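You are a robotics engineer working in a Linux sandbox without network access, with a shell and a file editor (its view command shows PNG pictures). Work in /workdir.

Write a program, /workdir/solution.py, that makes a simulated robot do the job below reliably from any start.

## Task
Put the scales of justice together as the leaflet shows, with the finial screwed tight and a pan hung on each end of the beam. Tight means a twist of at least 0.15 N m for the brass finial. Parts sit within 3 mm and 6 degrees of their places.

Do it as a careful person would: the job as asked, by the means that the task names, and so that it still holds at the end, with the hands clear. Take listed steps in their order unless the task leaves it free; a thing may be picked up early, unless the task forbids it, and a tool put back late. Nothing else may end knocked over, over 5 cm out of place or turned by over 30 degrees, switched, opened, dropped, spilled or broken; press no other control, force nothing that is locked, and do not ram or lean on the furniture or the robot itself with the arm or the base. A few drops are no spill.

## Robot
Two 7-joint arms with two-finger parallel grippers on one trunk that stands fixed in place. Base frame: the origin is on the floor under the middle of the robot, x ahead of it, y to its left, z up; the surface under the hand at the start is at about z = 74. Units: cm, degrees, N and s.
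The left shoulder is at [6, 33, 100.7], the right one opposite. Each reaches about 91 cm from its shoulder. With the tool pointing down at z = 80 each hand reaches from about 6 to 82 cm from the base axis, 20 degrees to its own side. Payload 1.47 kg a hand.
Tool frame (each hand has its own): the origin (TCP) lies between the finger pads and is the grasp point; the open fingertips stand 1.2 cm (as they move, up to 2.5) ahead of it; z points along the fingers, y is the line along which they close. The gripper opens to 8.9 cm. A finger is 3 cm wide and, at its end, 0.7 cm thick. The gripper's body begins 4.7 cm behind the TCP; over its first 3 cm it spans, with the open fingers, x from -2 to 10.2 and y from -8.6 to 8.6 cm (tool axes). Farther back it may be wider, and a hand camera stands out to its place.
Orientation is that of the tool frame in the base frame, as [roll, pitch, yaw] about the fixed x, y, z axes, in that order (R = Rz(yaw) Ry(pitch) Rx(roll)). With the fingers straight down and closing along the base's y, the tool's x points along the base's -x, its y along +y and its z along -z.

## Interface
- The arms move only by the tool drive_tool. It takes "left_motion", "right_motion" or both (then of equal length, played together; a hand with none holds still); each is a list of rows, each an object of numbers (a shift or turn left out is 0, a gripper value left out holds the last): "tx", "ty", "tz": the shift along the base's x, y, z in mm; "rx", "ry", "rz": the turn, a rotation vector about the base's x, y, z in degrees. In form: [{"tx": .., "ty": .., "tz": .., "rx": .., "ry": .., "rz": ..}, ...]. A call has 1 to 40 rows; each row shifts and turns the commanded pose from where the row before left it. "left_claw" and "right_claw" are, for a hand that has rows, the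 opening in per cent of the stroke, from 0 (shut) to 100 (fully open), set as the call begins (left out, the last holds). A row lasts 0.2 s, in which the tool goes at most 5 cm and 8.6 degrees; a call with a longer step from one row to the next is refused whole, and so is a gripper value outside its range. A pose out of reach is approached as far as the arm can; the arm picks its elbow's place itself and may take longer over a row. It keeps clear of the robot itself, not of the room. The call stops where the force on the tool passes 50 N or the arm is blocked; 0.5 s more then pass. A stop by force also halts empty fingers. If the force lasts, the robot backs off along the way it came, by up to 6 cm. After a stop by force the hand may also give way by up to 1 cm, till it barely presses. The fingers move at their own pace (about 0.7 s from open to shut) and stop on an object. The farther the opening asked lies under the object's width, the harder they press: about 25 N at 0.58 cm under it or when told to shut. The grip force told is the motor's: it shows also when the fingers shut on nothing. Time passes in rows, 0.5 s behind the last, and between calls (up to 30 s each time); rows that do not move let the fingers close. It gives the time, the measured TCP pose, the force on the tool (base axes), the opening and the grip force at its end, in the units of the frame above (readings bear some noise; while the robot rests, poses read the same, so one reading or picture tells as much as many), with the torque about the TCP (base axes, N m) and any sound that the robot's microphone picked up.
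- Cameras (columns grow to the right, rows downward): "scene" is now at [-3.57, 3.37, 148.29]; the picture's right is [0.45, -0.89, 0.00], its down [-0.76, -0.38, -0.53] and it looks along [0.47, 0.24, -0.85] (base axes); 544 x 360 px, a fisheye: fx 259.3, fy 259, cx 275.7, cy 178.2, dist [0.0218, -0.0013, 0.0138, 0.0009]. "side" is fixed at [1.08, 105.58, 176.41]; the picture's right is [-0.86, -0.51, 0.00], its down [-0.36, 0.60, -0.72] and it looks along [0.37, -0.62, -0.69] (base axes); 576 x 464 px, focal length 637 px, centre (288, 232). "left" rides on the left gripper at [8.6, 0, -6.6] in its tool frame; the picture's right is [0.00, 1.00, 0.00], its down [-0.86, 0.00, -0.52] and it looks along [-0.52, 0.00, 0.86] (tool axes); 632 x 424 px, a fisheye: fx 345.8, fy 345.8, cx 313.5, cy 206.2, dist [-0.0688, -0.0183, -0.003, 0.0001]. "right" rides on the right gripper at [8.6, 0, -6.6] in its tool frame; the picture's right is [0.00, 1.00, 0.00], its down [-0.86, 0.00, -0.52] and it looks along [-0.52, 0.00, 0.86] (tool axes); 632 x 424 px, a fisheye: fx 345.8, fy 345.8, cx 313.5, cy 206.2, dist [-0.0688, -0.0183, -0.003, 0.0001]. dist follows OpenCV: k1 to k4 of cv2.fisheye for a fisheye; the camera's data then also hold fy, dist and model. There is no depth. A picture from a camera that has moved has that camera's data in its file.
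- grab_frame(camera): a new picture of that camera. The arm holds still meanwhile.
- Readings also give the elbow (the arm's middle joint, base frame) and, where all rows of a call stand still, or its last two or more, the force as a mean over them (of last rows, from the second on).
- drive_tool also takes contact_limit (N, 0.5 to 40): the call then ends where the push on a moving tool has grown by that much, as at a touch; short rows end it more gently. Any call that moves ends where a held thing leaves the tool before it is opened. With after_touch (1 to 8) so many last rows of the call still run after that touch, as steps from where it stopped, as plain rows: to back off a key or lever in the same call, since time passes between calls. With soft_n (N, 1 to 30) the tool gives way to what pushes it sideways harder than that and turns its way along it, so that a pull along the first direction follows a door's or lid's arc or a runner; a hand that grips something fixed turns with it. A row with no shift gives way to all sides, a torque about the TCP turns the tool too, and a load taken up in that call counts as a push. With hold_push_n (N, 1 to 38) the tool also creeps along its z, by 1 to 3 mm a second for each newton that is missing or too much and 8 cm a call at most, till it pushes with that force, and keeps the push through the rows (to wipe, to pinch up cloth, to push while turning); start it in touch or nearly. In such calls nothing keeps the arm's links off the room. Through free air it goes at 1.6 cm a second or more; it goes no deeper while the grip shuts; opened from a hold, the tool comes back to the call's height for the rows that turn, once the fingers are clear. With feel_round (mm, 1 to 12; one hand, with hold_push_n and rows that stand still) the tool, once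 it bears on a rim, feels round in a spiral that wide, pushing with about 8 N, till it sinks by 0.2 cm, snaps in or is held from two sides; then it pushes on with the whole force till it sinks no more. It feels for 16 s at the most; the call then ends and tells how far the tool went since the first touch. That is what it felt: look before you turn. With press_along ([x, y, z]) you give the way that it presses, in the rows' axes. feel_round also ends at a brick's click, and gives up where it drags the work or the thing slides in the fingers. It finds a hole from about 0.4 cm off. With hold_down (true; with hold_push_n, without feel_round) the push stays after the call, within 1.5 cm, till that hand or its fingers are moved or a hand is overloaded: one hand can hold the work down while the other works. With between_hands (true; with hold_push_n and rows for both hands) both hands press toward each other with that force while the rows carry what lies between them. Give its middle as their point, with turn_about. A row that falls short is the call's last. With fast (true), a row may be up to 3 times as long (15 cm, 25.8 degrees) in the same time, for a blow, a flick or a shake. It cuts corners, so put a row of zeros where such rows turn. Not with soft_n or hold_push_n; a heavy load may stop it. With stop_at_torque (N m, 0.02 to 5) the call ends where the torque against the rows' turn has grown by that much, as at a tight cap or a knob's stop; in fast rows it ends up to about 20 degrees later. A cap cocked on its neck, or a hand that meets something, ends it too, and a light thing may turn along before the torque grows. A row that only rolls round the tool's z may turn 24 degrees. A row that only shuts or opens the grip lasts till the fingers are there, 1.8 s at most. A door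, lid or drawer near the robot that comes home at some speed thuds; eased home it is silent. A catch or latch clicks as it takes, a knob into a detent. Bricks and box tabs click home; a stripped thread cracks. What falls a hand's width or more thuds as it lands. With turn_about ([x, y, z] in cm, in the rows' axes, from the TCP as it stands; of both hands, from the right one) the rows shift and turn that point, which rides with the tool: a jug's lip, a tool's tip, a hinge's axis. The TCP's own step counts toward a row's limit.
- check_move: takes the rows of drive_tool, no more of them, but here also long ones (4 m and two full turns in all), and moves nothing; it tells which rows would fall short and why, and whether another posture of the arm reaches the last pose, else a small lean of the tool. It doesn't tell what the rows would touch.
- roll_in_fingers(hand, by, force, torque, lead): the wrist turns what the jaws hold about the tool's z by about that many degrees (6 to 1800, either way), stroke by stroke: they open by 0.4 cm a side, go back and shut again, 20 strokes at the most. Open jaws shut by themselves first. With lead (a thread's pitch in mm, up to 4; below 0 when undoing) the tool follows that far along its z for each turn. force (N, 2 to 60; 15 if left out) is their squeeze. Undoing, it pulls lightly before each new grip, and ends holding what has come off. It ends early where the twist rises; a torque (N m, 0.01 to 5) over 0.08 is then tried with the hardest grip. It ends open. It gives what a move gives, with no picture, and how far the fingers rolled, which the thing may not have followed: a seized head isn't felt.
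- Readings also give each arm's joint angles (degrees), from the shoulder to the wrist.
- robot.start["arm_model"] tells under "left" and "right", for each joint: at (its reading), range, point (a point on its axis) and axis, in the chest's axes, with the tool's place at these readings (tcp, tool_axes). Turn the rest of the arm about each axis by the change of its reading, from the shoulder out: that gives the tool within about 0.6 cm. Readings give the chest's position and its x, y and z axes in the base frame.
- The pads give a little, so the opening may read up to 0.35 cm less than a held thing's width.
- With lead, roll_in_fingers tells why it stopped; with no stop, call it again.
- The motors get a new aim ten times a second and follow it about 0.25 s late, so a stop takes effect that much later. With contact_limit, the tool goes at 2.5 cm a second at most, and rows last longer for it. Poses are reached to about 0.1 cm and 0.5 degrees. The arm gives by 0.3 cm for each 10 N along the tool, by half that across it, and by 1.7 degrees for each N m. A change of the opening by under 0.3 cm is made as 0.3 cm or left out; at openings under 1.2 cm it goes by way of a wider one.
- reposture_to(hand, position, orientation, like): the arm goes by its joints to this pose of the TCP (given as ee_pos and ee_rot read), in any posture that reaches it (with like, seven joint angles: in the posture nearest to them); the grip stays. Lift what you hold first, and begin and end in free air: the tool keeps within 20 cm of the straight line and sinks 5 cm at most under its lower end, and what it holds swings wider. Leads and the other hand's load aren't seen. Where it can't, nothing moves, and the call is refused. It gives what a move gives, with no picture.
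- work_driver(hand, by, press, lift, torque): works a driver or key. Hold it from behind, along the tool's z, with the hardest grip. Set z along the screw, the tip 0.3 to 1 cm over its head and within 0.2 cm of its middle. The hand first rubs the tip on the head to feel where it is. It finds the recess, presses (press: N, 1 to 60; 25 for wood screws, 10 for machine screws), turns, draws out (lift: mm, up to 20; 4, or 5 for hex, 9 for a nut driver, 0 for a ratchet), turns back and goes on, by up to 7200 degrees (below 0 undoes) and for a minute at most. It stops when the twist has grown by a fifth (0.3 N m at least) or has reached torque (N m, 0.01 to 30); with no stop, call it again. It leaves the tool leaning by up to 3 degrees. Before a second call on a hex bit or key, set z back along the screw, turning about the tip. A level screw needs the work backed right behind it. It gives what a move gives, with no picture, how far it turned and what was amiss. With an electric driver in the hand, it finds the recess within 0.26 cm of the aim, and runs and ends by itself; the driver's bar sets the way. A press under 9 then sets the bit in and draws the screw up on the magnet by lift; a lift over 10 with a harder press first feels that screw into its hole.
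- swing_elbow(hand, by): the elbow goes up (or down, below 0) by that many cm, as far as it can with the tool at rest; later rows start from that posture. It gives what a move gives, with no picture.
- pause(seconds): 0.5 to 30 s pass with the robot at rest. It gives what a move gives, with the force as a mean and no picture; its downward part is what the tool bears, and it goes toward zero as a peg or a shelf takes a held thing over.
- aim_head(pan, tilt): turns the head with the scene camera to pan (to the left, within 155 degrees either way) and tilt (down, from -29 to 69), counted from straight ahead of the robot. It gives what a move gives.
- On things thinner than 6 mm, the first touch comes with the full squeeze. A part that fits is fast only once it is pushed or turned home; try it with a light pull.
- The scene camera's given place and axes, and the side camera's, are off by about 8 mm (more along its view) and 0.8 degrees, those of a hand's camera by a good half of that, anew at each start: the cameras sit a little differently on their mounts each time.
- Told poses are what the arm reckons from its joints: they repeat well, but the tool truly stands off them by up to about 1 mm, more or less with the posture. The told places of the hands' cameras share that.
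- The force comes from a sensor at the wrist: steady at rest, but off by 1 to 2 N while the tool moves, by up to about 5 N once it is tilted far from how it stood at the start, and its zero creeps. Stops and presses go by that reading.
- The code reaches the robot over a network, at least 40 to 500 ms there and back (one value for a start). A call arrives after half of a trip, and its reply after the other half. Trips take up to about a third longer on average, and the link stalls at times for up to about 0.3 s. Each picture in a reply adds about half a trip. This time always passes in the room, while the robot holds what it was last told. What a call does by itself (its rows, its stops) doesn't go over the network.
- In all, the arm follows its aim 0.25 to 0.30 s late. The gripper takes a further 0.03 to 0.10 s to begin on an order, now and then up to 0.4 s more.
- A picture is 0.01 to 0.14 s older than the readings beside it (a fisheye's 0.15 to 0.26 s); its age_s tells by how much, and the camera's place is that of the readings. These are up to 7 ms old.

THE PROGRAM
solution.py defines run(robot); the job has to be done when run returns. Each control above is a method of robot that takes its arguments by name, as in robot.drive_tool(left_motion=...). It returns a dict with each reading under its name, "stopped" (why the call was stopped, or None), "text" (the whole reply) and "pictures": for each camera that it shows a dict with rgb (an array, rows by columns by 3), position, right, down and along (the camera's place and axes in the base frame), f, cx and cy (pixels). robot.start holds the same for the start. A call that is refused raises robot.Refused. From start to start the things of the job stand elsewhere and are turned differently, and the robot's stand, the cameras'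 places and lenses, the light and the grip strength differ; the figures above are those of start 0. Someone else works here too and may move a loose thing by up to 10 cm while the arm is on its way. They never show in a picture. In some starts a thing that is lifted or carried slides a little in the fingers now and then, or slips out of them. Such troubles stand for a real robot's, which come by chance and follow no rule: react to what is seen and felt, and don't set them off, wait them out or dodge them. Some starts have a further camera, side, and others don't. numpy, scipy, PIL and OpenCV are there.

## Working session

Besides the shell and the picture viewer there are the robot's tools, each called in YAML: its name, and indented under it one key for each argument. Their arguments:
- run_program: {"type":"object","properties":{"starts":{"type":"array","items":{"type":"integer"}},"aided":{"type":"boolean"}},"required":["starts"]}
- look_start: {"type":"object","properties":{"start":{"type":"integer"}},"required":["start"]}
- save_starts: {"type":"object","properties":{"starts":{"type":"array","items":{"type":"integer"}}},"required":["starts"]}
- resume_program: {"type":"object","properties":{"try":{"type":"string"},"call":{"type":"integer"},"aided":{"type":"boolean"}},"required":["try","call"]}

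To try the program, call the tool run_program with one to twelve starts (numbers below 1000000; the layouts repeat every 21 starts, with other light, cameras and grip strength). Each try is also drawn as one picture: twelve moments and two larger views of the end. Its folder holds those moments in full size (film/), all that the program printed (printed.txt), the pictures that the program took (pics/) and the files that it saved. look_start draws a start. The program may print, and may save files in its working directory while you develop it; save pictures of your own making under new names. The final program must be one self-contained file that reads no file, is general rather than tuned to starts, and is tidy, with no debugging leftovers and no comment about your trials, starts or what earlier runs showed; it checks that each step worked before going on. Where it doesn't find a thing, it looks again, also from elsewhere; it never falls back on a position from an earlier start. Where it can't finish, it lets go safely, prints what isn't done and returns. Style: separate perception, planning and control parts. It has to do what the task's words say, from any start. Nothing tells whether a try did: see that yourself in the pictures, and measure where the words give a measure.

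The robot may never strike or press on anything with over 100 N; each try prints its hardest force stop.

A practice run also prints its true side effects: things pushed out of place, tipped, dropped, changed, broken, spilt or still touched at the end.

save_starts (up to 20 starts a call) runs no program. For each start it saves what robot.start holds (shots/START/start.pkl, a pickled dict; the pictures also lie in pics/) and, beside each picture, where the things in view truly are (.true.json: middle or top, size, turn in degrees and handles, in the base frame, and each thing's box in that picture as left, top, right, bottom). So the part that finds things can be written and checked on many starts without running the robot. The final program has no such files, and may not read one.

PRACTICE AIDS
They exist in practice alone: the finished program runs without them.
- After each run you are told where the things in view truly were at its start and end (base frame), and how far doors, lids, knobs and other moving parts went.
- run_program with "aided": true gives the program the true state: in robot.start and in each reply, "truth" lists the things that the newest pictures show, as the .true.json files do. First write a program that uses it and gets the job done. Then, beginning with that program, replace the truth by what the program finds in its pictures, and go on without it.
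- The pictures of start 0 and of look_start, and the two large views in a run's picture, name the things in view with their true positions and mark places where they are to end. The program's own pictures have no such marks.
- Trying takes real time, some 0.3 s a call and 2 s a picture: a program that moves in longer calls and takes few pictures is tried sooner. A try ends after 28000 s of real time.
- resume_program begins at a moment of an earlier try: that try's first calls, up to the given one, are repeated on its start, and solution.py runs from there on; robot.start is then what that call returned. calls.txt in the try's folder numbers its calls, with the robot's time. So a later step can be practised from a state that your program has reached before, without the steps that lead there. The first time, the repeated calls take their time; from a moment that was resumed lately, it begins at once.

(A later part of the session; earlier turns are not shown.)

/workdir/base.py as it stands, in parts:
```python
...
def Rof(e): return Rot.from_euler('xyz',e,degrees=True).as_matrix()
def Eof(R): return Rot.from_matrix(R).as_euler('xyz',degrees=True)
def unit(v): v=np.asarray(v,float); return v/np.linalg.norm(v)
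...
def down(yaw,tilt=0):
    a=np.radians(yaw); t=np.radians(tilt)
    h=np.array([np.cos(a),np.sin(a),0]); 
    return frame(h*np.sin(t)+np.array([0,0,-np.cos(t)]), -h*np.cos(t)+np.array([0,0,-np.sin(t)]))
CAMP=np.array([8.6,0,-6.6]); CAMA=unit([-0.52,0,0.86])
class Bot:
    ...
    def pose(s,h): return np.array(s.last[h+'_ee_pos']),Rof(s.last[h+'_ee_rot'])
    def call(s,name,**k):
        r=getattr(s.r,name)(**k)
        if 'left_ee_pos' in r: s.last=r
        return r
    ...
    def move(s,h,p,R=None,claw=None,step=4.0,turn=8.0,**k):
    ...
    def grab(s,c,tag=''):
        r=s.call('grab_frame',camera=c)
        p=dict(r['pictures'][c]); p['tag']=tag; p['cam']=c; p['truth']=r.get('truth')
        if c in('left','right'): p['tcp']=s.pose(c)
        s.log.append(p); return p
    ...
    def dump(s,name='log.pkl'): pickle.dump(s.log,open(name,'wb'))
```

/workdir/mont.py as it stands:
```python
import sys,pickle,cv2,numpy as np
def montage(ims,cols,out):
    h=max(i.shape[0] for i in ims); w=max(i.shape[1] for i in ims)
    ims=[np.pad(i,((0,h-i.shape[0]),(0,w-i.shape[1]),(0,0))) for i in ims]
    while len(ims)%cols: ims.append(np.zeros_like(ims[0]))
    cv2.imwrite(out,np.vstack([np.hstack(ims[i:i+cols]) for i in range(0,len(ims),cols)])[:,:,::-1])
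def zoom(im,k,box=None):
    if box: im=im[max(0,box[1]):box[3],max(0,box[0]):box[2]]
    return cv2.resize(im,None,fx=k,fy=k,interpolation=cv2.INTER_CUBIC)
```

View /workdir/v/a.png

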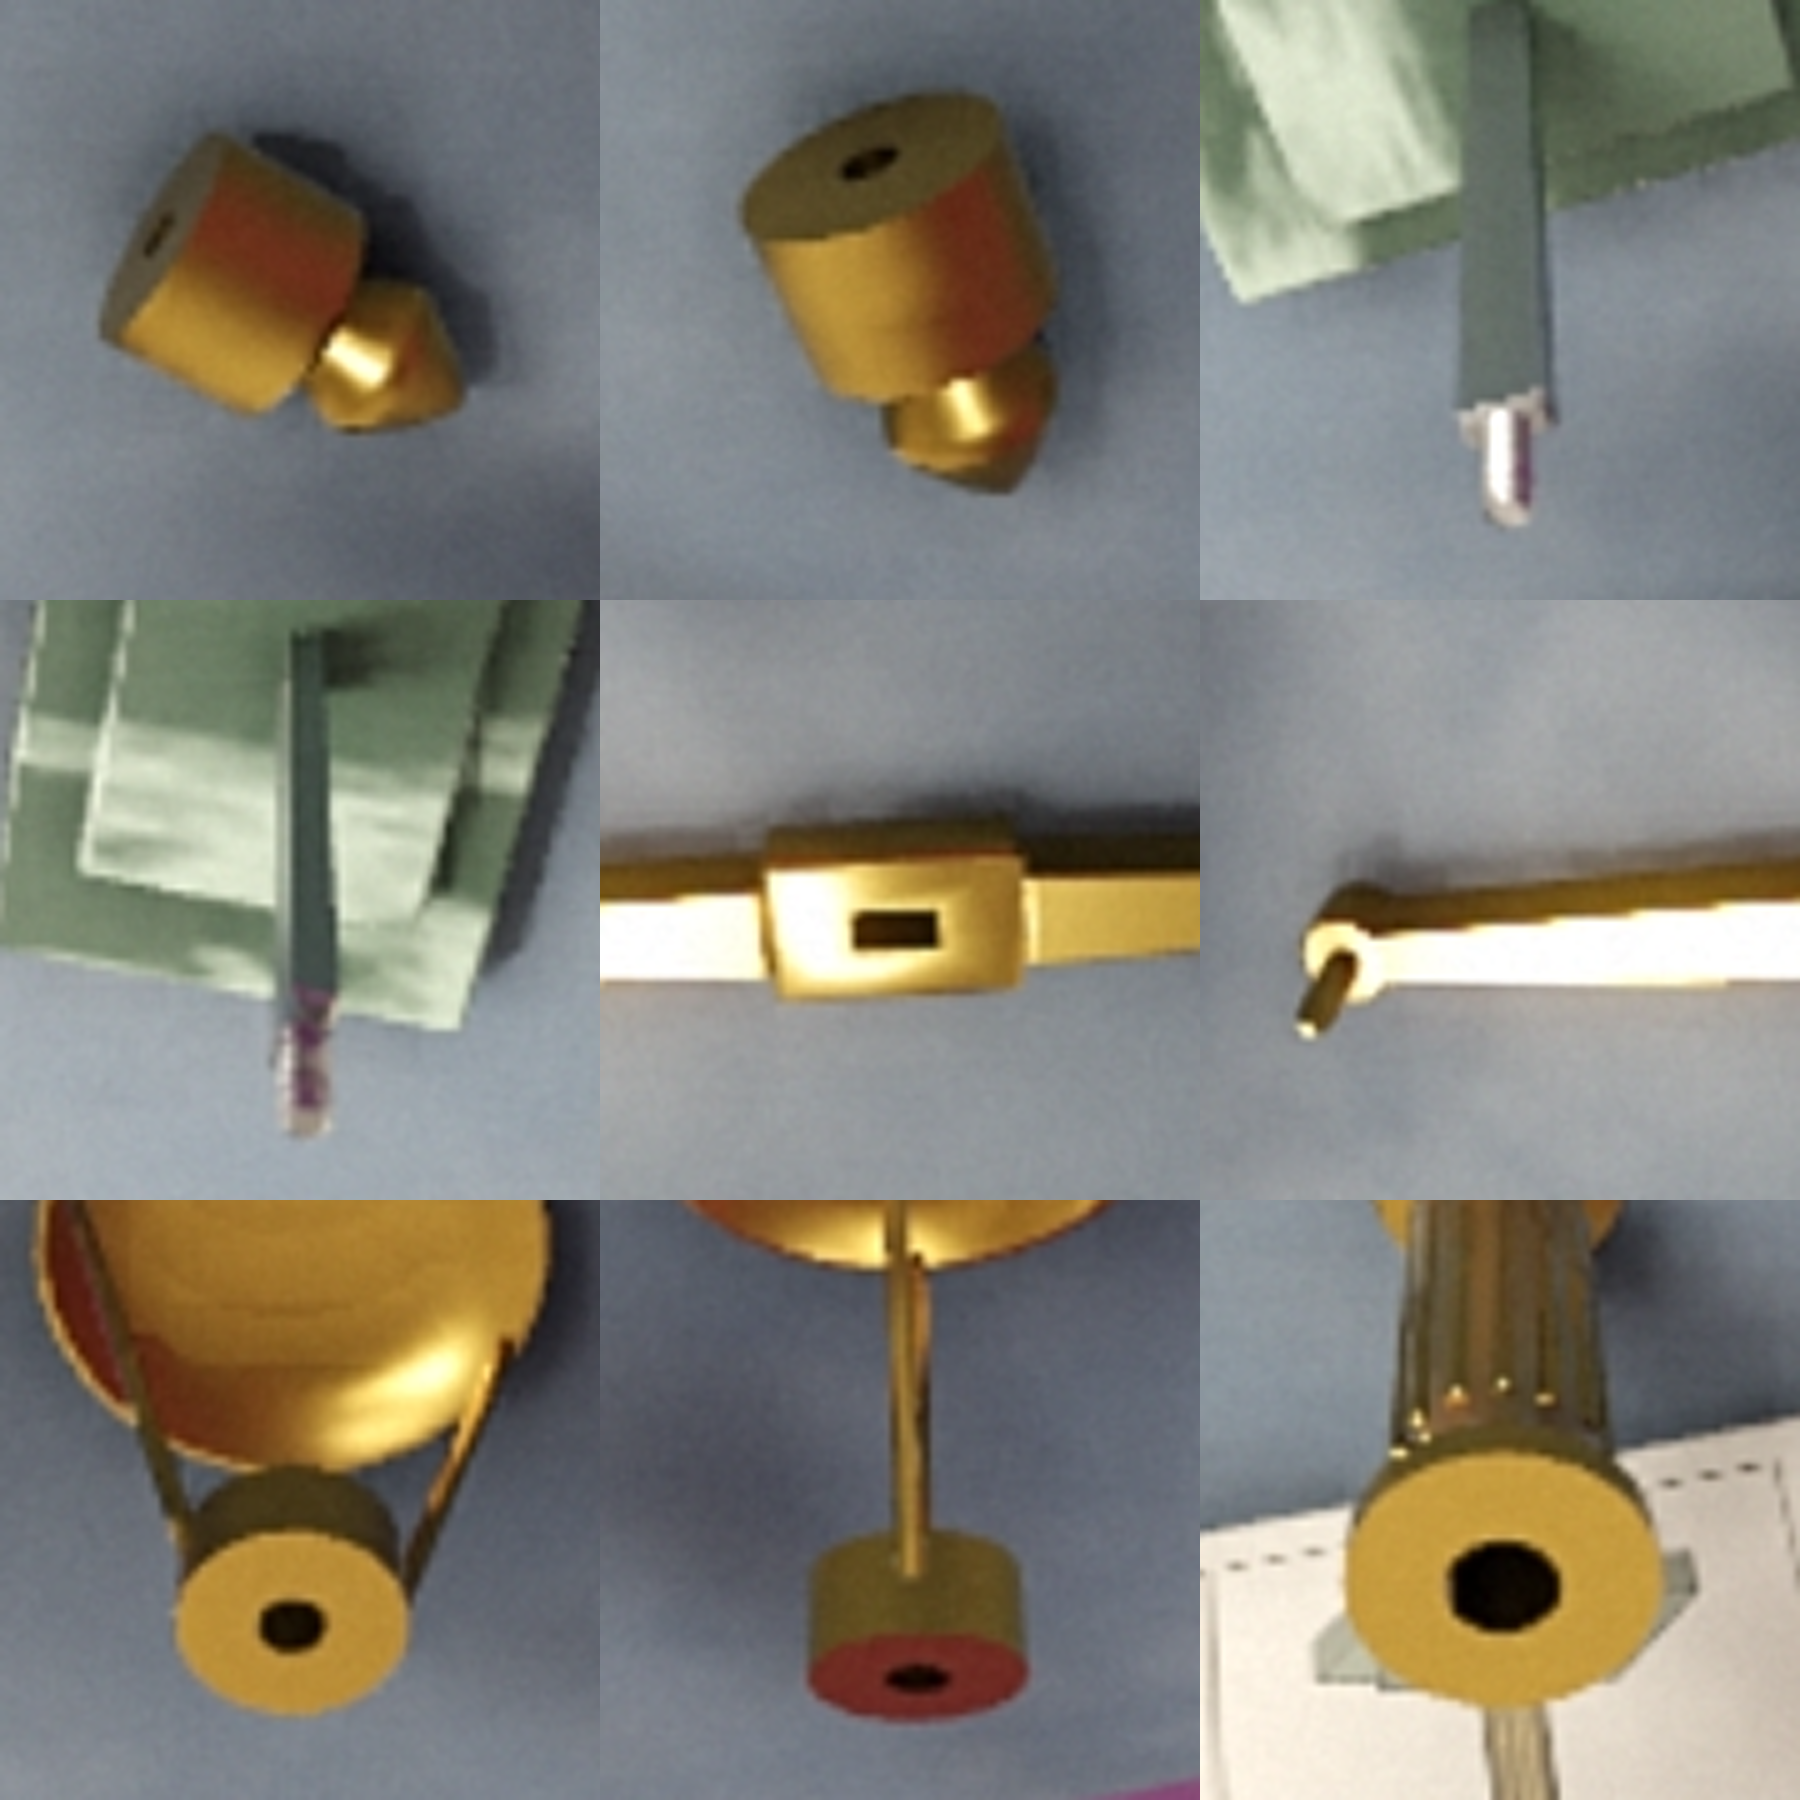

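```bash
cd /workdir && cat > kin.py <<'EOF'
class Kin:
    def __init__(s,start,h):
        m=start['arm_model'][h]; C=np.array(start['chest axes']).T; c=np.array(start['chest position'])
        s.at=np.array(m['at']); s.lo,s.hi=np.array(m['range']).T
        s.pt=np.array(m['point'])@C.T+c; s.ax=np.array([unit(a) for a in m['axis']])@C.T
        s.tcp=C@np.array(m['tcp'])+c; u,_,vt=np.linalg.svd(C@np.array(m['tool_axes']).T); s.R=u@vt
        s.K=np.array([[[0,-a[2],a[1]],[a[2],0,-a[0]],[-a[1],a[0],0]] for a in s.ax]); s.K2=s.K@s.K
    def fk(s,q):
        q=np.atleast_2d(q); a=np.radians(q-s.at); n=len(q)
        R=np.tile(np.eye(3),(n,1,1)); t=np.zeros((n,3)); P=[];A=[]
        for i in range(7):
            P.append(R@s.pt[i]+t); A.append(R@s.ax[i])
            J=np.eye(3)+np.sin(a[:,i,None,None])*s.K[i]+(1-np.cos(a[:,i,None,None]))*s.K2[i]
            R=R@J; t=P[-1]-R@s.pt[i]
        return R@s.tcp+t,R@s.R,np.stack(P,1),np.stack(A,1)
    def ik(s,p,R,q,margin=6,it=60):
        q=np.array(np.atleast_2d(q),float)
        for _ in range(it):
            pp,RR,P,A=s.fk(q)
            e=np.hstack([p-pp,20*Rot.from_matrix(R@RR.transpose(0,2,1)).as_rotvec()])
            J=np.concatenate([np.cross(A,pp[:,None]-P),20*A],2)
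            d=(J@np.linalg.solve(J.transpose(0,2,1)@J+1.0*np.eye(6),e[...,None]))[...,0]
            d=np.degrees(d); d*=np.minimum(1,25/(np.abs(d).max(1,keepdims=True)+1e-9))
            q=np.clip(q+d,s.lo+margin,s.hi-margin)
        return q,np.linalg.norm(e,axis=1)
    def best(s,p,R,q0):
        rng=np.random.default_rng(0)
        Q=np.vstack([q0,rng.uniform(s.lo,s.hi,(60,7))])
        q,e=s.ik(p,R,Q); P=s.fk(q)[2]
        c=np.abs(q-q0).sum(1)+20*np.maximum(0,108-P[:,3,2])+1e5*(e>0.05)
        i=c.argmin(); return q[i] if e[i]<0.05 else None
EOF
cat > t.py <<'EOF'
exec(open('base.py').read()); exec(open('kin.py').read())
np.set_printoptions(precision=2,suppress=True,linewidth=150)
st=pickle.load(open('shots/0/start.pkl','rb'))
k=Kin(st,'left')
p,R,P,A=k.fk([[-135.5,-60.8,107.1,89.6,59.7,75.3,143.3],[-159.9,-74.1,87.3,84.5,74.3,94.1,114.7],[0]*7])
print(p,Eof(R),P[0],P[2],A[2])
k=Kin(st,'right'); p,R,P,A=k.fk([[0]*7]); print(p,R,P,A)
for s in range(21):
    st=pickle.load(open(f'shots/{s}/start.pkl','rb')); print(s,st['left_joint angles'],st['right_joint angles'],st['left_elbow'],st['right_elbow'])
    for c in ('left','right'):
        p=st['pictures'][c]; R=Rof(st[c+'_ee_rot']); print('    ',c,p['rgb'].shape,p['f'],p['fy'],p['cx'],p['cy'],p['dist'],R.T@(p['position']-st[c+'_ee_pos']),np.round(R.T@p['along']*100,2))
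EOF
python3 t.py
```

```text
[[ 65.83  37.59  84.08]
 [ 58.33  62.96  88.8 ]
 [ -4.08  32.99 188.93]] [[-179.93    0.08  179.92]
 [ 179.97   -0.09 -179.97]
 [  -0.     -0.01  179.98]] [[  6.02  32.99 100.69]
 [  6.02  32.99 100.69]
 [ 24.25  15.06 114.98]
 [ 28.3   18.11 113.64]
 [ 59.69  33.09 108.76]
 [ 59.69  33.09 108.76]
 [ 65.8   37.61  99.06]] [[  6.02  32.99 100.69]
 [  6.02  32.99 100.69]
 [  6.02  32.99 129.98]
 [ 11.26  32.99 129.99]
 [  3.51  32.99 164.25]
 [  3.51  32.99 164.25]
 [ -4.08  32.99 173.95]] [[ 0.  0. -1.]
 [ 0.  1.  0.]
 [ 0.  0. -1.]
 [ 0.  1. -0.]
 [-0. -0. -1.]
 [ 0.  1.  0.]
 [-0.  0. -1.]]
[[ -4.09 -33.   188.92]] [[[-1. -0. -0.]
  [ 0. -1. -0.]
  [-0. -0.  1.]]] [[[  6.   -33.01 100.69]
  [  6.   -33.01 100.69]
  [  6.01 -33.02 129.99]
  [ 11.25 -33.01 129.99]
  [  3.5  -33.01 164.25]
  [  3.5  -33.01 164.25]
  [ -4.09 -33.01 173.94]]] [[[ 0.  0.  1.]
  [ 0.  1.  0.]
  [ 0.  0.  1.]
  [ 0.  1.  0.]
  [ 0. -0.  1.]
  [ 0.  1.  0.]
  [-0. -0.  1.]]]
0 [-59.1, -23.1, 45.4, 122.2, 16.9, 75.0, 159.4] [28.9, 0.9, 5.2, 108.3, -0.1, 70.9, -145.8] [5.0, 24.11, 129.11] [10.69, -29.79, 129.9]
     left (424, 632, 3) 345.8 345.8 313.5 206.2 [-0.07 -0.02 -0.    0.  ] [ 8.74  0.   -6.59] [-51.7    0.16  85.59]
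     right (424, 632, 3) 345.8 345.8 313.5 206.2 [-0.07 -0.02 -0.    0.  ] [ 8.74 -0.07 -6.59] [-51.71   0.18  85.6 ]
1 [-36.0, -29.6, 19.8, 129.6, 9.8, 78.7, 159.4] [5.7, 9.1, 24.4, 97.7, -3.9, 74.0, -149.1] [-1.19, 25.61, 128.6] [15.11, -29.91, 128.89]
     left (424, 632, 3) 345.8 345.8 313.5 206.2 [-0.07 -0.02 -0.    0.  ] [ 8.74  0.01 -6.57] [-51.6    0.06  85.66]
     right (424, 632, 3) 345.8 345.8 313.5 206.2 [-0.07 -0.02 -0.    0.  ] [ 8.79 -0.07 -6.61] [-51.62   0.02  85.65]
2 [-52.4, -15.4, 8.3, 121.1, 2.3, 74.1, 135.0] [65.5, -11.7, -36.1, 121.4, -7.4, 68.2, -147.2] [4.91, 30.3, 130.31] [8.11, -35.89, 130.31]
     left (424, 632, 3) 345.8 345.8 313.5 206.2 [-0.07 -0.02 -0.    0.  ] [ 8.18  0.03 -5.65] [-51.62  -0.    85.64]
     right (424, 632, 3) 345.8 345.8 313.5 206.2 [-0.07 -0.02 -0.    0.  ] [ 8.74 -0.1  -6.59] [-51.66   0.04  85.63]
3 [46.4, -25.2, -38.4, 121.9, -15.6, 78.7, -166.2] [38.3, -6.5, 3.6, 108.8, 0.4, 77.7, -138.2] [2.41, 41.6, 129.01] [7.31, -31.61, 130.4]
     left (424, 632, 3) 345.8 345.8 313.5 206.2 [-0.07 -0.02 -0.    0.  ] [ 8.77  0.03 -6.59] [-51.84   0.21  85.52]
     right (424, 632, 3) 345.8 345.8 313.5 206.2 [-0.07 -0.02 -0.    0.  ] [ 8.75 -0.09 -6.62] [-51.83   0.13  85.53]
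4 [-57.6, -34.8, 46.5, 128.5, 25.0, 78.3, 157.9] [42.6, -13.3, -4.1, 114.3, -1.0, 79.0, -141.2] [1.81, 19.32, 126.8] [4.99, -34.4, 130.4]
     left (424, 632, 3) 345.8 345.8 313.5 206.2 [-0.07 -0.02 -0.    0.  ] [ 8.72  0.01 -6.6 ] [-51.65  -0.12  85.63]
     right (424, 632, 3) 345.8 345.8 313.5 206.2 [-0.07 -0.02 -0.    0.  ] [ 8.76 -0.07 -6.62] [-51.66  -0.06  85.62]
5 [38.7, -18.1, -14.6, 118.3, -4.6, 79.3, -154.4] [81.7, -26.9, -50.2, 124.6, -21.2, 74.5, -139.3] [3.48, 36.69, 130.1] [8.49, -43.81, 128.29]
     left (424, 632, 3) 345.8 345.8 313.5 206.2 [-0.07 -0.02 -0.    0.  ] [ 8.75  0.02 -6.57] [-51.69   0.04  85.61]
     right (424, 632, 3) 345.8 345.8 313.5 206.2 [-0.07 -0.02 -0.    0.  ] [ 8.74 -0.06 -6.57] [-51.73   0.05  85.58]
6 [-18.1, -17.6, -27.8, 116.5, -8.2, 79.2, 136.8] [86.7, -19.7, -51.5, 112.1, -15.6, 80.7, -140.5] [1.0, 34.02, 129.99] [9.69, -40.0, 129.42]
     left (424, 632, 3) 345.8 345.8 313.5 206.2 [-0.07 -0.02 -0.    0.  ] [ 8.73 -0.   -6.6 ] [-51.93  -0.08  85.46]
     right (424, 632, 3) 345.8 345.8 313.5 206.2 [-0.07 -0.02 -0.    0.  ] [ 8.76 -0.09 -6.61] [-51.9   -0.05  85.48]
7 [-52.1, -15.2, 8.4, 122.8, 2.3, 72.2, 135.3] [80.5, -32.2, -47.2, 121.8, -23.3, 82.1, -138.5] [5.02, 30.4, 130.31] [7.7, -46.0, 127.41]
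     left (424, 632, 3) 345.8 345.8 313.5 206.2 [-0.07 -0.02 -0.    0.  ] [ 8.74  0.03 -6.59] [-51.75  -0.05  85.56]
     right (424, 632, 3) 345.8 345.8 313.5 206.2 [-0.07 -0.02 -0.    0.  ] [ 8.72 -0.09 -6.63] [-51.75  -0.02  85.56]
8 [38.7, -15.5, -14.6, 126.7, -4.2, 68.3, -153.9] [83.3, -26.9, -48.8, 117.1, -20.2, 81.9, -139.2] [4.49, 35.89, 130.31] [8.7, -43.6, 128.37]
     left (424, 632, 3) 345.8 345.8 313.5 206.2 [-0.07 -0.02 -0.    0.  ] [ 8.74  0.03 -6.59] [-51.82  -0.02  85.52]
     right (424, 632, 3) 345.8 345.8 313.5 206.2 [-0.07 -0.02 -0.    0.  ] [ 8.76 -0.09 -6.57] [-51.77   0.03  85.55]
9 [60.9, -21.5, -22.1, 119.7, -8.1, 80.5, -138.4] [76.6, -38.8, -43.0, 121.6, -25.2, 88.9, -139.0] [4.71, 39.39, 129.71] [5.9, -48.8, 125.89]
     left (424, 632, 3) 345.8 345.8 313.5 206.2 [-0.07 -0.02 -0.    0.  ] [ 8.74  0.02 -6.61] [-51.49  -0.01  85.72]
     right (424, 632, 3) 345.8 345.8 313.5 206.2 [-0.07 -0.02 -0.    0.  ] [ 8.76 -0.08 -6.63] [-51.44   0.01  85.75]
10 [67.3, -19.4, -43.8, 114.3, -13.5, 80.2, -152.5] [84.2, -25.1, -49.1, 114.3, -18.8, 83.1, -139.6] [7.0, 40.08, 129.61] [9.0, -42.71, 128.71]
     left (424, 632, 3) 345.8 345.8 313.5 206.2 [-0.07 -0.02 -0.    0.  ] [ 8.75  0.05 -6.59] [-51.67   0.09  85.61]
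     right (424, 632, 3) 345.8 345.8 313.5 206.2 [-0.07 -0.02 -0.    0.  ] [ 8.74 -0.1  -6.59] [-51.74   0.01  85.57]
11 [-56.2, -15.4, 7.3, 120.1, 2.0, 75.3, 130.3] [83.3, -18.4, -50.5, 118.4, -14.6, 74.0, -141.6] [5.0, 30.31, 130.29] [9.3, -39.49, 129.62]
     left (424, 632, 3) 345.8 345.8 313.5 206.2 [-0.07 -0.02 -0.    0.  ] [ 8.75  0.03 -6.58] [-51.73  -0.06  85.58]
     right (424, 632, 3) 345.8 345.8 313.5 206.2 [-0.07 -0.02 -0.    0.  ] [ 8.74 -0.08 -6.62] [-51.72  -0.09  85.59]
12 [-63.6, -30.9, 46.0, 124.8, 22.1, 78.6, 153.4] [31.3, -5.8, -1.7, 113.7, -0.1, 72.2, -150.3] [4.1, 20.6, 127.7] [8.01, -32.0, 130.39]
     left (424, 632, 3) 345.8 345.8 313.5 206.2 [-0.07 -0.02 -0.    0.  ] [ 8.75  0.01 -6.59] [-51.64   0.01  85.64]
     right (424, 632, 3) 345.8 345.8 313.5 206.2 [-0.07 -0.02 -0.    0.  ] [ 8.76 -0.11 -6.6 ] [-51.64   0.04  85.63]
13 [102.3, -32.0, -73.3, 116.8, -31.6, 75.8, -139.7] [81.0, -29.0, -50.1, 126.4, -22.7, 74.4, -138.8] [13.9, 45.81, 126.29] [8.21, -44.71, 127.99]
     left (424, 632, 3) 345.8 345.8 313.5 206.2 [-0.07 -0.02 -0.    0.  ] [ 8.74  0.02 -6.55] [-51.78   0.05  85.55]
     right (424, 632, 3) 345.8 345.8 313.5 206.2 [-0.07 -0.02 -0.    0.  ] [ 8.73 -0.09 -6.59] [-51.71   0.02  85.59]
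14 [38.4, -20.3, -15.9, 125.0, -5.6, 74.8, -155.0] [-57.3, 38.9, 83.9, 92.4, -38.9, 84.3, -150.5] [2.59, 37.51, 129.91] [20.6, -45.99, 123.1]
     left (424, 632, 3) 345.8 345.8 313.5 206.2 [-0.07 -0.02 -0.    0.  ] [ 8.73  0.01 -6.59] [-51.64  -0.02  85.64]
     right (424, 632, 3) 345.8 345.8 313.5 206.2 [-0.07 -0.02 -0.    0.  ] [ 8.73 -0.1  -6.6 ] [-51.63  -0.05  85.64]
15 [116.8, -52.6, -83.3, 95.8, -52.1, 91.6, -144.5] [54.9, -10.7, -25.6, 116.1, -4.8, 73.7, -148.9] [21.0, 51.11, 118.99] [7.41, -35.0, 130.39]
     left (424, 632, 3) 345.8 345.8 313.5 206.2 [-0.07 -0.02 -0.    0.  ] [ 8.74  0.01 -6.63] [-51.67  -0.06  85.62]
     right (424, 632, 3) 345.8 345.8 313.5 206.2 [-0.07 -0.02 -0.    0.  ] [ 8.77 -0.06 -6.59] [-51.69  -0.02  85.6 ]
16 [51.3, -7.5, -21.7, 118.1, -3.0, 68.9, -149.2] [77.2, -30.4, -66.7, 121.0, -28.9, 74.1, -157.6] [8.21, 33.4, 130.4] [7.78, -46.79, 127.0]
     left (424, 632, 3) 345.8 345.8 313.5 206.2 [-0.07 -0.02 -0.    0.  ] [ 8.76  0.05 -6.59] [-51.74  -0.04  85.58]
     right (424, 632, 3) 345.8 345.8 313.5 206.2 [-0.07 -0.02 -0.    0.  ] [ 8.77 -0.11 -6.6 ] [-51.8   -0.07  85.54]
17 [-54.8, -14.9, -0.6, 111.3, -0.1, 83.6, 124.6] [29.8, 1.7, 4.8, 108.7, -0.2, 69.6, -145.3] [4.48, 31.0, 130.39] [11.09, -29.59, 129.81]
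     left (424, 632, 3) 345.8 345.8 313.5 206.2 [-0.07 -0.02 -0.    0.  ] [ 8.74  0.02 -6.58] [-51.68  -0.08  85.61]
     right (424, 632, 3) 345.8 345.8 313.5 206.2 [-0.07 -0.02 -0.    0.  ] [ 8.77 -0.08 -6.63] [-51.74  -0.05  85.57]
18 [-25.1, 7.6, -13.4, 99.0, 1.8, 73.7, 141.1] [79.1, -34.6, -46.8, 124.3, -24.8, 81.7, -138.3] [13.61, 37.9, 129.11] [7.18, -47.2, 126.9]
     left (424, 632, 3) 345.8 345.8 313.5 206.2 [-0.07 -0.02 -0.    0.  ] [ 8.73  0.02 -6.59] [-51.67  -0.16  85.61]
     right (424, 632, 3) 345.8 345.8 313.5 206.2 [-0.07 -0.02 -0.    0.  ] [ 8.74 -0.1  -6.63] [-51.63  -0.09  85.64]
19 [84.0, -33.9, -50.7, 124.9, -26.1, 79.3, -136.3] [47.3, -17.2, -9.8, 115.2, -3.1, 81.7, -141.9] [8.6, 46.91, 126.91] [4.11, -36.3, 130.18]
     left (424, 632, 3) 345.8 345.8 313.5 206.2 [-0.07 -0.02 -0.    0.  ] [ 8.74  0.03 -6.6 ] [-51.65   0.07  85.62]
     right (424, 632, 3) 345.8 345.8 313.5 206.2 [-0.07 -0.02 -0.    0.  ] [ 8.74 -0.06 -6.57] [-51.56   0.04  85.68]
20 [37.9, -20.8, -16.2, 128.4, -6.0, 71.7, -155.4] [83.2, -20.9, -52.0, 124.2, -17.4, 69.9, -140.7] [2.41, 37.7, 129.9] [9.21, -40.89, 129.2]
     left (424, 632, 3) 345.8 345.8 313.5 206.2 [-0.07 -0.02 -0.    0.  ] [ 8.75  0.01 -6.6 ] [-51.68  -0.09  85.62]
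     right (424, 632, 3) 345.8 345.8 313.5 206.2 [-0.07 -0.02 -0.    0.  ] [ 8.75 -0.07 -6.61] [-51.61   0.09  85.66]
```

```bash
cd /workdir && cat >> kin.py <<'EOF'
def goto(b,h,p,R):
    k=Kin(b.r.start,h); q=k.best(np.asarray(p,float),R,np.array(b.last[h+'_joint angles']))
    if q is None: print('no ik',p); return False
    try:
        r=b.call('reposture_to',hand=h,position=[float(v) for v in p],orientation=[float(v) for v in Eof(R)],like=[float(v) for v in q])
    except b.r.Refused as e:
        print('refused',p,e); return False
    p1,R1=b.pose(h)
    print('goto',h,np.round(p,1),'err',np.round(p1-p,2),round(np.degrees(Rot.from_matrix(R1@R.T).magnitude()),2),r['stopped'],np.round(q),r[h+'_joint angles'],r['time_s'])
    return True
def view(b,h,target,dist,R,tag,up=106):
    p=np.asarray(target)-R@CAMA*dist-R@CAMP
    p0,R0=b.pose(h)
    if p0[2]<up-1: b.move(h,[p0[0]-(p0[0]>70)*5,p0[1],up])
    if goto(b,h,[p[0]-(p[0]>65)*6,p[1],max(up,p[2])],R):
        b.move(h,p,R); b.call('pause',seconds=0.5); b.grab(h,tag)
EOF
cat > exp2.py <<'EOF'
def run(robot):
    b=Bot(robot)
    b.move('right',[35,-35,108],down(-20))
    h='left'
    P=[59.0,25.1]
    for yaw,tilt,z,d in [(0,0,80,27),(-90,0,80,27),(180,0,80,27),(90,0,80,27),(22,25,86,20),(-68,25,86,20),(-68,45,88,19),(22,45,88,19),(-158,-10,86,22)]:
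        view(b,h,P+[z],d,down(yaw,tilt),'plinth')
    for yaw,tilt,z,d in [(0,0,81,20),(180,0,81,20),(0,45,81,22),(-90,40,82,20)]:
        view(b,h,[57.7,39,z],d,down(yaw,tilt),'column')
    for yaw,tilt,z,d in [(0,0,79,19),(180,0,79,19),(64,30,80,18),(-26,45,80,20)]:
        view(b,h,[42.3,24.2,z],d,down(yaw,tilt),'pan')
    for yaw,tilt,z,d in [(14,0,75.2,15),(194,0,75.2,15),(104,20,75.2,17),(14,-25,75.2,15)]:
        view(b,h,[69,59.1,z],d,down(yaw,tilt),'finial')
    p0,R0=b.pose(h); b.move(h,[60,55,105]); goto(b,h,[45,40,105],down(0))
    h='right'
    for yaw,tilt,z,d in [(-17,0,75,20),(163,0,75,20),(73,-10,75,20),(-17,25,75,22),(-107,-10,75,20)]:
        view(b,h,[57.7,-1.6,z],d,down(yaw,tilt),'beam')
    b.dump()
    b.move(h,[45,-20,108])
    # gripper as seen by the other hand
    goto(b,'left',[50,12,108],down(-90))
    view(b,'right',[50,12,111],24,down(90,59),'grip',up=105)
    for c in (100,60,30,15,0):
        b.call('drive_tool',left_motion=[{}]*5,left_claw=c); print(c,b.last['left_grip_width'],b.last['left_gripper_force'])
        for cam in('right','left'):
            p=b.grab(cam,'grip'); p['w']=b.last['left_grip_width']; p['other']=b.pose('left')
    goto(b,'left',[50,12,108],down(0))
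    for c in (0,30,100):
        b.call('drive_tool',left_motion=[{}]*5,left_claw=c)
        p=b.grab('right','grip'); p['w']=b.last['left_grip_width']; p['other']=b.pose('left')
    # small steps
    for d in [0.2]*4+[-0.2]*4+[0.5]*2+[-1]*2:
        r=b.call('drive_tool',left_motion=[{'tx':d}]); print(d,r['left_ee_pos'],r['left_ee_rot'],r['time_s'])
    for d in range(4):
        r=b.call('drive_tool',left_motion=[{}]); print(r['left_ee_pos'],r['left_ee_rot'],r['time_s'])
    b.dump()
EOF
cat base.py kin.py exp2.py > solution.py
```

```text
(no output)
```

run_program:
  starts: [1]
  aided: true

```text
start 1: the program ran to its end; ended at 288 s after 172 calls; force stops 0; side effects: none; picture: runs/004_start1/film.png
truly, at the start (base frame, cm): marble plinth middle [59.0, 25.1, 82.2], turned 112.0 degrees; reeded column middle [57.7, 39.0, 79.5], turned 55.0 degrees; balance beam middle [57.7, -1.6, 75.2], turned 73.0 degrees; hanging pan middle [42.3, 24.2, 78.3], turned -116.0 degrees; hanging pan middle [73.9, 27.4, 78.3], turned -65.0 degrees; brass finial middle [69.0, 59.1, 75.2], turned 104.0 degrees
truly, at the end (base frame, cm): marble plinth middle [51.2, 25.8, 82.2], turned 115.0 degrees; reeded column middle [57.7, 39.0, 79.5], turned 55.0 degrees; balance beam middle [57.7, -1.6, 75.2], turned 73.0 degrees; hanging pan middle [42.3, 24.2, 78.3], turned -116.0 degrees; hanging pan middle [73.9, 27.4, 78.3], turned -65.0 degrees; brass finial middle [69.0, 59.1, 75.2], turned 104.0 degrees
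5, 42.2, 6.3, 39.9, -10.4, 105.9, 141.1] pics []
goto right [ 50.3   0.6 106. ] err [0.   0.01 0.02] 0.32 None [  64.    5.  -20.  101.  -23.   63. -110.] [56.3, 5.1, -11.6, 101.3, -23.4, 63.3, -109.2] 219.2
move right [50.35  0.65 84.9 ] err [ 0.03  0.   -0.03] 0.4 F [0.3, 0.4, -0.6] w 8.87 stop None J [59.3, 19.5, -17.7, 118.5, -29.5, 33.7, -96.6] pics []
move right [ 50.38   0.65 106.  ] err [-0.04  0.05 -0.02] 0.14 F [0.4, 0.6, -0.6] w 8.87 stop None J [57.9, 5.3, -13.1, 101.0, -23.3, 63.7, -109.9] pics []
goto right [ 57.7  -1.7 106. ] err [ 0.03 -0.    0.08] 0.24 None [ 46.  21. -23.  78.  16.  76. -51.] [46.3, 21.1, -23.2, 77.8, 16.2, 76.5, -51.1] 227.5
move right [57.67 -1.7  85.66] err [-0.06  0.01 -0.08] 0.16 F [-0.2, 0.2, 0.1] w 8.87 stop None J [47.0, 29.0, -20.4, 100.5, 22.9, 46.9, -58.5] pics []
move right [ 45 -20 108] err [-0.05  0.    0.02] 0.14 F [-0.3, 0.8, 0.0] w 8.87 stop None J [45.6, -20.4, -26.5, 118.3, -1.1, 73.8, -52.7] pics []
goto left [ 50  12 108] err [ 0.   -0.04  0.01] 0.22 None [-39.  58. 113.  92. -56. 108. 155.] [-41.3, 53.5, 109.4, 91.8, -51.3, 104.4, 152.0] 240.3
goto right [ 50.   -1.9 114.9] err [ 0.04  0.05 -0.02] 0.22 None [ 51.  -6. -33. 111.  59.  66.  85.] [46.5, -5.4, -28.8, 111.0, 59.9, 66.0, 85.0] 244.0
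move right [ 50.    -1.91 114.91] err [-0.08 -0.07  0.1 ] 0.16 F [-1.3, 0.8, 0.6] w 8.87 stop None J [46.5, -5.8, -28.8, 111.2, 59.7, 65.9, 85.1] pics []
100 8.87 0.1
60 5.27 0.2
30 2.67 0.0
15 1.27 0.0
0 0.0 22.4
goto left [ 50  12 108] err [ 0.03  0.03 -0.03] 0.22 None [ -32.   71.  122.   90.  -67.  120. -110.] [-33.7, 67.9, 119.6, 90.5, -64.6, 116.9, -111.1] 265.4
0.2 [50.03, 12.03, 107.97] [-179.8, -0.1, 180.0] 273.2
0.2 [50.03, 12.03, 107.97] [-179.8, -0.1, 180.0] 274.1
0.2 [50.11, 12.04, 107.95] [-179.8, -0.1, 180.0] 275.0
0.2 [50.11, 12.04, 107.96] [-179.8, -0.1, 180.0] 276.0
-0.2 [50.11, 12.04, 107.96] [-179.8, -0.1, 180.0] 277.0
-0.2 [50.11, 12.04, 107.96] [-179.8, -0.1, 180.0] 277.9
-0.2 [50.0, 12.04, 107.97] [-179.8, 0.0, 180.0] 278.9
-0.2 [50.0, 12.04, 107.97] [-179.8, -0.1, 180.0] 279.9
0.5 [50.0, 12.04, 107.97] [-179.8, -0.1, 180.0] 280.8
0.5 [50.14, 12.0, 107.96] [-179.8, -0.1, 180.0] 281.7
-1 [50.01, 12.03, 107.97] [-179.8, 0.0, 180.0] 282.6
-1 [49.91, 12.06, 107.97] [-179.8, 0.0, 180.0] 283.6
[49.92, 12.06, 107.97] [-179.8, -0.1, 180.0] 284.7
[49.92, 12.06, 107.97] [-179.8, -0.1, 180.0] 285.7
[49.92, 12.06, 107.97] [-179.8, -0.1, 180.0] 286.6
[49.92, 12.06, 107.97] [-179.8, -0.1, 180.0] 287.6
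```

```bash
cd /workdir && cut -c1-170 runs/004_start1/printed.txt | head -45; python3 -c "
from mont import *
L=pickle.load(open('runs/004_start1/log.pkl','rb'))
for i,p in enumerate(L): print(i,p['tag'],p['cam'],[ (t['centre'],t['yaw']) for t in p['truth'] if 'plinth' in t['name']])
montage([zoom(p['rgb'],0.75) for p in L[:24]],4,'v/a.png')
montage([zoom(p['rgb'],0.75) for p in L[24:]],4,'v/b.png')
"
```

```text
move right [ 35 -35 108] err [0.05 0.09 0.02] 0.1 F [-0.1, 0.3, -0.1] w 8.87 stop None J [-7.7, -36.4, 2.7, 130.4, 1.7, 86.1, -165.7] pics []
move left [ 39.24  39.32 106.  ] err [ 0.   -0.02  0.03] 0.1 F [0.1, 0.0, -0.3] w 8.87 stop None J [-36.1, -29.6, 19.6, 127.4, 9.6, 80.8, 159.5] pics []
goto left [ 53.6  25.1 106. ] err [ 0.07 -0.02 -0.03] 0.22 None [-99. -50.  73.  97.  48.  98. 154.] [-99.0, -49.4, 73.6, 97.1, 47.1, 97.5, 154.9] 6.6
move left [53.63 25.1  96.5 ] err [-0.02  0.04 -0.03] 0.1 F [-0.1, 0.0, 0.1] w 8.87 stop None J [-96.3, -54.2, 79.6, 110.0, 53.0, 86.5, 151.6] pics []
move left [ 53.59  25.15 106.  ] err [0.01 0.02 0.02] 0.14 F [-0.2, -0.1, 0.0] w 8.87 stop None J [-98.7, -49.1, 73.5, 97.4, 46.9, 97.3, 154.9] pics []
goto left [ 59.   30.5 106. ] err [ 0.   -0.01 -0.03] 0.2 None [-117.  -32.   98.   87.   31.   88.   72.] [-116.6, -32.9, 97.0, 87.1, 32.6, 88.8, 70.9] 13.5
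move left [59.   30.47 96.5 ] err [-0.01  0.02 -0.03] 0.1 F [-0.2, -0.2, 0.0] w 8.87 stop None J [-114.3, -35.9, 100.4, 100.8, 36.7, 75.1, 67.7] pics []
move left [ 58.98  30.45 106.  ] err [-0.03  0.03  0.03] 0.1 F [-0.1, -0.5, 0.1] w 8.87 stop None J [-116.0, -32.5, 96.7, 87.6, 32.3, 88.3, 71.0] pics []
goto left [ 64.4  25.1 106. ] err [-0.03 -0.02  0.01] 0.22 None [-132.  -39.  112.   69.   36.   94.  -12.] [-131.2, -40.1, 110.2, 68.3, 37.3, 94.5, -12.3] 20.5
move left [64.37 25.1  96.5 ] err [-0.02  0.1  -0.02] 0.14 F [0.3, 0.1, -0.1] w 8.87 stop None J [-125.1, -43.2, 110.2, 84.0, 40.6, 80.9, -16.1] pics []
move left [ 64.37  25.16 106.  ] err [-0.01 -0.09 -0.03] 0.46 F [-0.3, -0.6, -0.4] w 8.87 stop None J [-130.7, -40.8, 108.9, 68.4, 38.3, 94.7, -12.3] pics []
goto left [ 59.   19.7 106. ] err [-0.04 -0.03 -0.06] 0.14 None [-118.  -24.  117.   84.   21.   85.  -90.] [-116.2, -24.6, 115.6, 84.1, 22.2, 85.0, -90.5] 27.5
move left [59.   19.73 96.5 ] err [0.05 0.   0.04] 0.0 F [0.0, -0.4, -0.2] w 8.87 stop None J [-113.7, -27.7, 116.2, 97.5, 26.1, 71.3, -93.5] pics []
move left [ 59.04  19.74 106.  ] err [-0.02  0.   -0.03] 0.0 F [0.0, 0.0, -0.3] w 8.87 stop None J [-116.4, -24.6, 115.7, 84.0, 22.1, 85.0, -90.5] pics []
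goto left [ 53.4  22.8 106. ] err [-0.03 -0.05 -0.04] 0.4 None [ -93.   28.  124.  120.  -47.   66. -111.] [-91.7, 28.6, 122.7, 120.1, -48.2, 67.3, -110.8] 34.0
move left [53.41 22.84 94.79] err [0.04 0.04 0.09] 0.18 F [-0.2, -0.3, -0.6] w 8.87 stop None J [-88.1, 22.4, 109.7, 132.1, -53.7, 48.4, -103.6] pics []
move left [ 53.45  22.92 106.  ] err [-0.07  0.02 -0.06] 0.17 F [-0.4, 0.1, -0.2] w 8.87 stop None J [-91.7, 29.4, 122.7, 120.5, -48.8, 67.1, -110.2] pics []
goto left [ 56.7  30.7 106. ] err [-0.03  0.   -0.03] 0.22 None [-92.  29.  99. 108.  -7.  65. 120.] [-92.4, 28.4, 99.6, 108.2, -6.4, 64.5, 119.6] 43.7
move left [56.74 30.69 94.79] err [-0.   -0.01 -0.02] 0.2 F [0.0, 0.0, 0.2] w 8.87 stop None J [-85.2, 31.1, 87.4, 120.6, -10.3, 48.6, 117.2] pics []
move left [ 56.74  30.71 106.  ] err [ 0.02 -0.08  0.02] 0.1 F [-0.1, 0.1, -0.3] w 8.87 stop None J [-91.8, 28.4, 99.2, 107.9, -6.6, 64.8, 119.7] pics []
goto left [ 56.1  32.2 106. ] err [-0.02 -0.02  0.02] 0.14 None [-99.  48. 103. 117.  -7.  55. 116.] [-99.5, 45.5, 102.8, 117.0, -3.9, 54.9, 113.6] 49.3
move left [56.12 32.24 93.96] err [ 0.02 -0.01 -0.07] 0.22 F [0.0, -0.4, 0.0] w 8.87 stop None J [-94.1, 49.3, 89.0, 127.4, -8.1, 40.0, 106.8] pics []
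move left [ 56.1   32.21 106.  ] err [0.02 0.03 0.06] 0.14 F [-0.2, 0.1, -0.3] w 8.87 stop None J [-99.8, 45.3, 103.0, 117.3, -3.6, 54.4, 113.5] pics []
goto left [ 51.9  22.2 106. ] err [-0.03  0.   -0.06] 0.18 None [-38.  43. 102. 115.  93. -89. 104.] [-40.3, 37.6, 99.9, 115.1, 96.5, -83.5, 103.3] 57.7
move left [51.86 22.22 93.96] err [ 0.01 -0.05  0.08] 0.22 F [-0.2, -0.3, 0.0] w 8.87 stop None J [-31.4, 34.2, 80.9, 129.4, 88.9, -70.7, 122.5] pics []
move left [ 51.88  22.17 106.  ] err [-0.04 -0.01  0.02] 0.08 F [0.2, -0.3, -0.5] w 8.87 stop None J [-41.6, 30.1, 96.8, 113.9, 102.3, -76.9, 101.3] pics []
goto left [ 59.6  25.3 106. ] err [ 0.03  0.02 -0.03] 0.1 None [-57.  49. 102.  94. -57.  93.  65.] [-57.6, 45.9, 99.9, 94.1, -54.2, 89.8, 63.8] 66.6
move left [59.57 25.33 98.52] err [-0.05 -0.03  0.02] 0.16 F [0.1, 0.2, -0.1] w 8.87 stop None J [-59.6, 49.8, 96.0, 104.0, -59.0, 81.7, 67.9] pics []
move left [ 59.53  25.32 106.  ] err [-0.03 -0.02  0.  ] 0.0 F [-0.5, 0.0, 0.0] w 8.87 stop None J [-57.8, 45.8, 100.0, 94.3, -54.1, 89.7, 64.0] pics []
goto left [ 56.  39. 106.] err [-0.01  0.04 -0.05] 0.22 None [ -72.   53.  106.   92.  -52.  101. -151.] [-72.2, 52.8, 105.1, 91.8, -51.5, 101.1, -151.5] 75.8
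move left [55.95 39.   91.51] err [-0.05 -0.07  0.02] 0.25 F [-0.3, -0.1, -0.1] w 8.87 stop None J [-76.2, 61.7, 95.8, 109.6, -61.6, 85.8, -146.2] pics []
move left [ 55.92  38.96 106.  ] err [ 0.    0.   -0.01] 0.0 F [-0.2, 0.1, -0.1] w 8.87 stop None J [-72.8, 52.4, 105.2, 92.4, -51.2, 100.4, -151.5] pics []
goto left [ 59.4  39.  106. ] err [0.05 0.01 0.02] 0.22 None [-65.  41.  89.  84. -42.  94.  20.] [-65.1, 38.3, 86.0, 84.4, -38.2, 92.1, 18.5] 84.6
move left [59.45 39.   91.51] err [-0.06  0.01 -0.05] 0.3 F [0.3, -0.4, -0.1] w 8.87 stop None J [-68.1, 45.4, 79.8, 102.9, -46.9, 73.8, 23.8] pics []
move left [ 59.37  39.   106.  ] err [ 0.02 -0.01  0.05] 0.1 F [0.1, -0.2, 0.0] w 8.87 stop None J [-65.7, 38.5, 86.8, 84.8, -38.3, 91.9, 18.1] pics []
goto left [ 47.1  39.  106. ] err [-0.02  0.03  0.05] 0.23 None [-115.   84.  129.  150.  -82.   69. -137.] [-120.6, 77.7, 129.4, 149.8, -78.0, 61.7, -138.3] 93.1
move left [47.09 39.   87.68] err [-0.03 -0.07 -0.12] 0.14 F [-0.1, 0.1, -0.1] w 8.87 stop None J [-122.4, 79.1, 93.2, 160.8, -118.9, 48.5, -125.7] pics []
move left [ 47.08  38.95 106.  ] err [-0.03  0.02  0.08] 0.52 F [-0.1, 0.0, -0.4] w 8.87 stop None J [-121.3, 77.2, 129.4, 150.1, -77.8, 60.6, -138.2] pics []
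goto left [ 57.7  47.1 106. ] err [ 0.03 -0.06 -0.02] 0.18 None [-71.  80. 115.  71. -46. 108. 109.] [-73.1, 76.4, 109.8, 72.0, -40.7, 105.4, 107.1] 104.0
move left [57.7  47.1  88.93] err [-0.06  0.08  0.01] 0.1 F [-0.1, 0.1, 0.0] w 8.87 stop None J [-80.9, 91.1, 100.0, 88.8, -51.6, 92.8, 102.2] pics []
move left [ 57.62  47.16 106.  ] err [ 0.   -0.02 -0.06] 0.1 F [0.4, -0.3, 0.1] w 8.87 stop None J [-73.2, 76.4, 109.8, 72.0, -40.7, 105.6, 106.9] pics []
goto left [ 41.1  24.2 106. ] err [-0.06 -0.03 -0.03] 0.22 None [ -78.   59.  127.  120.  -44.  101. -122.] [-77.1, 60.0, 127.6, 119.9, -44.8, 102.1, -121.7] 114.4
move left [41.07 24.2  88.66] err [-0.01  0.05  0.04] 0.3 F [0.0, -0.3, -0.2] w 8.87 stop None J [-80.0, 68.3, 108.4, 140.1, -62.1, 84.4, -117.6] pics []
move left [ 41.06  24.24 106.  ] err [ 0.07 -0.04  0.07] 0.14 F [0.2, -0.3, -0.7] w 8.87 stop None J [-76.9, 60.3, 127.5, 119.6, -44.7, 102.2, -121.7] pics []
goto left [ 43.5  24.2 106. ] err [-0.01 -0.02  0.02] 0.2 None [-77.  55. 124. 116. -44.  99.  54.] [-78.2, 53.6, 123.6, 116.4, -42.6, 97.8, 53.2] 123.8
0 plinth left [([59.0, 25.1, 82.2], 112.0)]
1 plinth left [([59.0, 25.1, 82.2], 112.0)]
2 plinth left [([59.0, 25.1, 82.2], 112.0)]
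3 plinth left [([59.0, 25.1, 82.2], 112.0)]
4 plinth left [([51.2, 25.8, 82.2], 115.0)]
5 plinth left [([51.2, 25.8, 82.2], 115.0)]
6 plinth left [([51.2, 25.8, 82.2], 115.0)]
7 plinth left [([51.2, 25.8, 82.2], 115.0)]
8 plinth left [([51.2, 25.8, 82.2], 115.0)]
9 column left [([51.2, 25.8, 82.2], 115.0)]
10 column left [([51.2, 25.8, 82.2], 115.0)]
11 column left [([51.2, 25.8, 82.2], 115.0)]
12 column left [([51.2, 25.8, 82.2], 115.0)]
13 pan left [([51.2, 25.8, 82.2], 115.0)]
14 pan left [([51.2, 25.8, 82.2], 115.0)]
15 pan left [([51.2, 25.8, 82.2], 115.0)]
16 pan left [([51.2, 25.8, 82.2], 115.0)]
17 finial left [([51.2, 25.8, 82.2], 115.0)]
18 finial left [([51.2, 25.8, 82.2], 115.0)]
19 finial left [([51.2, 25.8, 82.2], 115.0)]
20 beam right [([51.2, 25.8, 82.2], 115.0)]
21 beam right [([51.2, 25.8, 82.2], 115.0)]
22 beam right [([51.2, 25.8, 82.2], 115.0)]
23 beam right [([51.2, 25.8, 82.2], 115.0)]
24 beam right [([51.2, 25.8, 82.2], 115.0)]
25 grip right [([51.2, 25.8, 82.2], 115.0)]
26 grip right [([51.2, 25.8, 82.2], 115.0)]
27 grip left [([51.2, 25.8, 82.2], 115.0)]
28 grip right [([51.2, 25.8, 82.2], 115.0)]
29 grip left [([51.2, 25.8, 82.2], 115.0)]
30 grip right [([51.2, 25.8, 82.2], 115.0)]
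31 grip left [([51.2, 25.8, 82.2], 115.0)]
32 grip right [([51.2, 25.8, 82.2], 115.0)]
33 grip left [([51.2, 25.8, 82.2], 115.0)]
34 grip right [([51.2, 25.8, 82.2], 115.0)]
35 grip left [([51.2, 25.8, 82.2], 115.0)]
36 grip right [([51.2, 25.8, 82.2], 115.0)]
37 grip right [([51.2, 25.8, 82.2], 115.0)]
38 grip right [([51.2, 25.8, 82.2], 115.0)]
```

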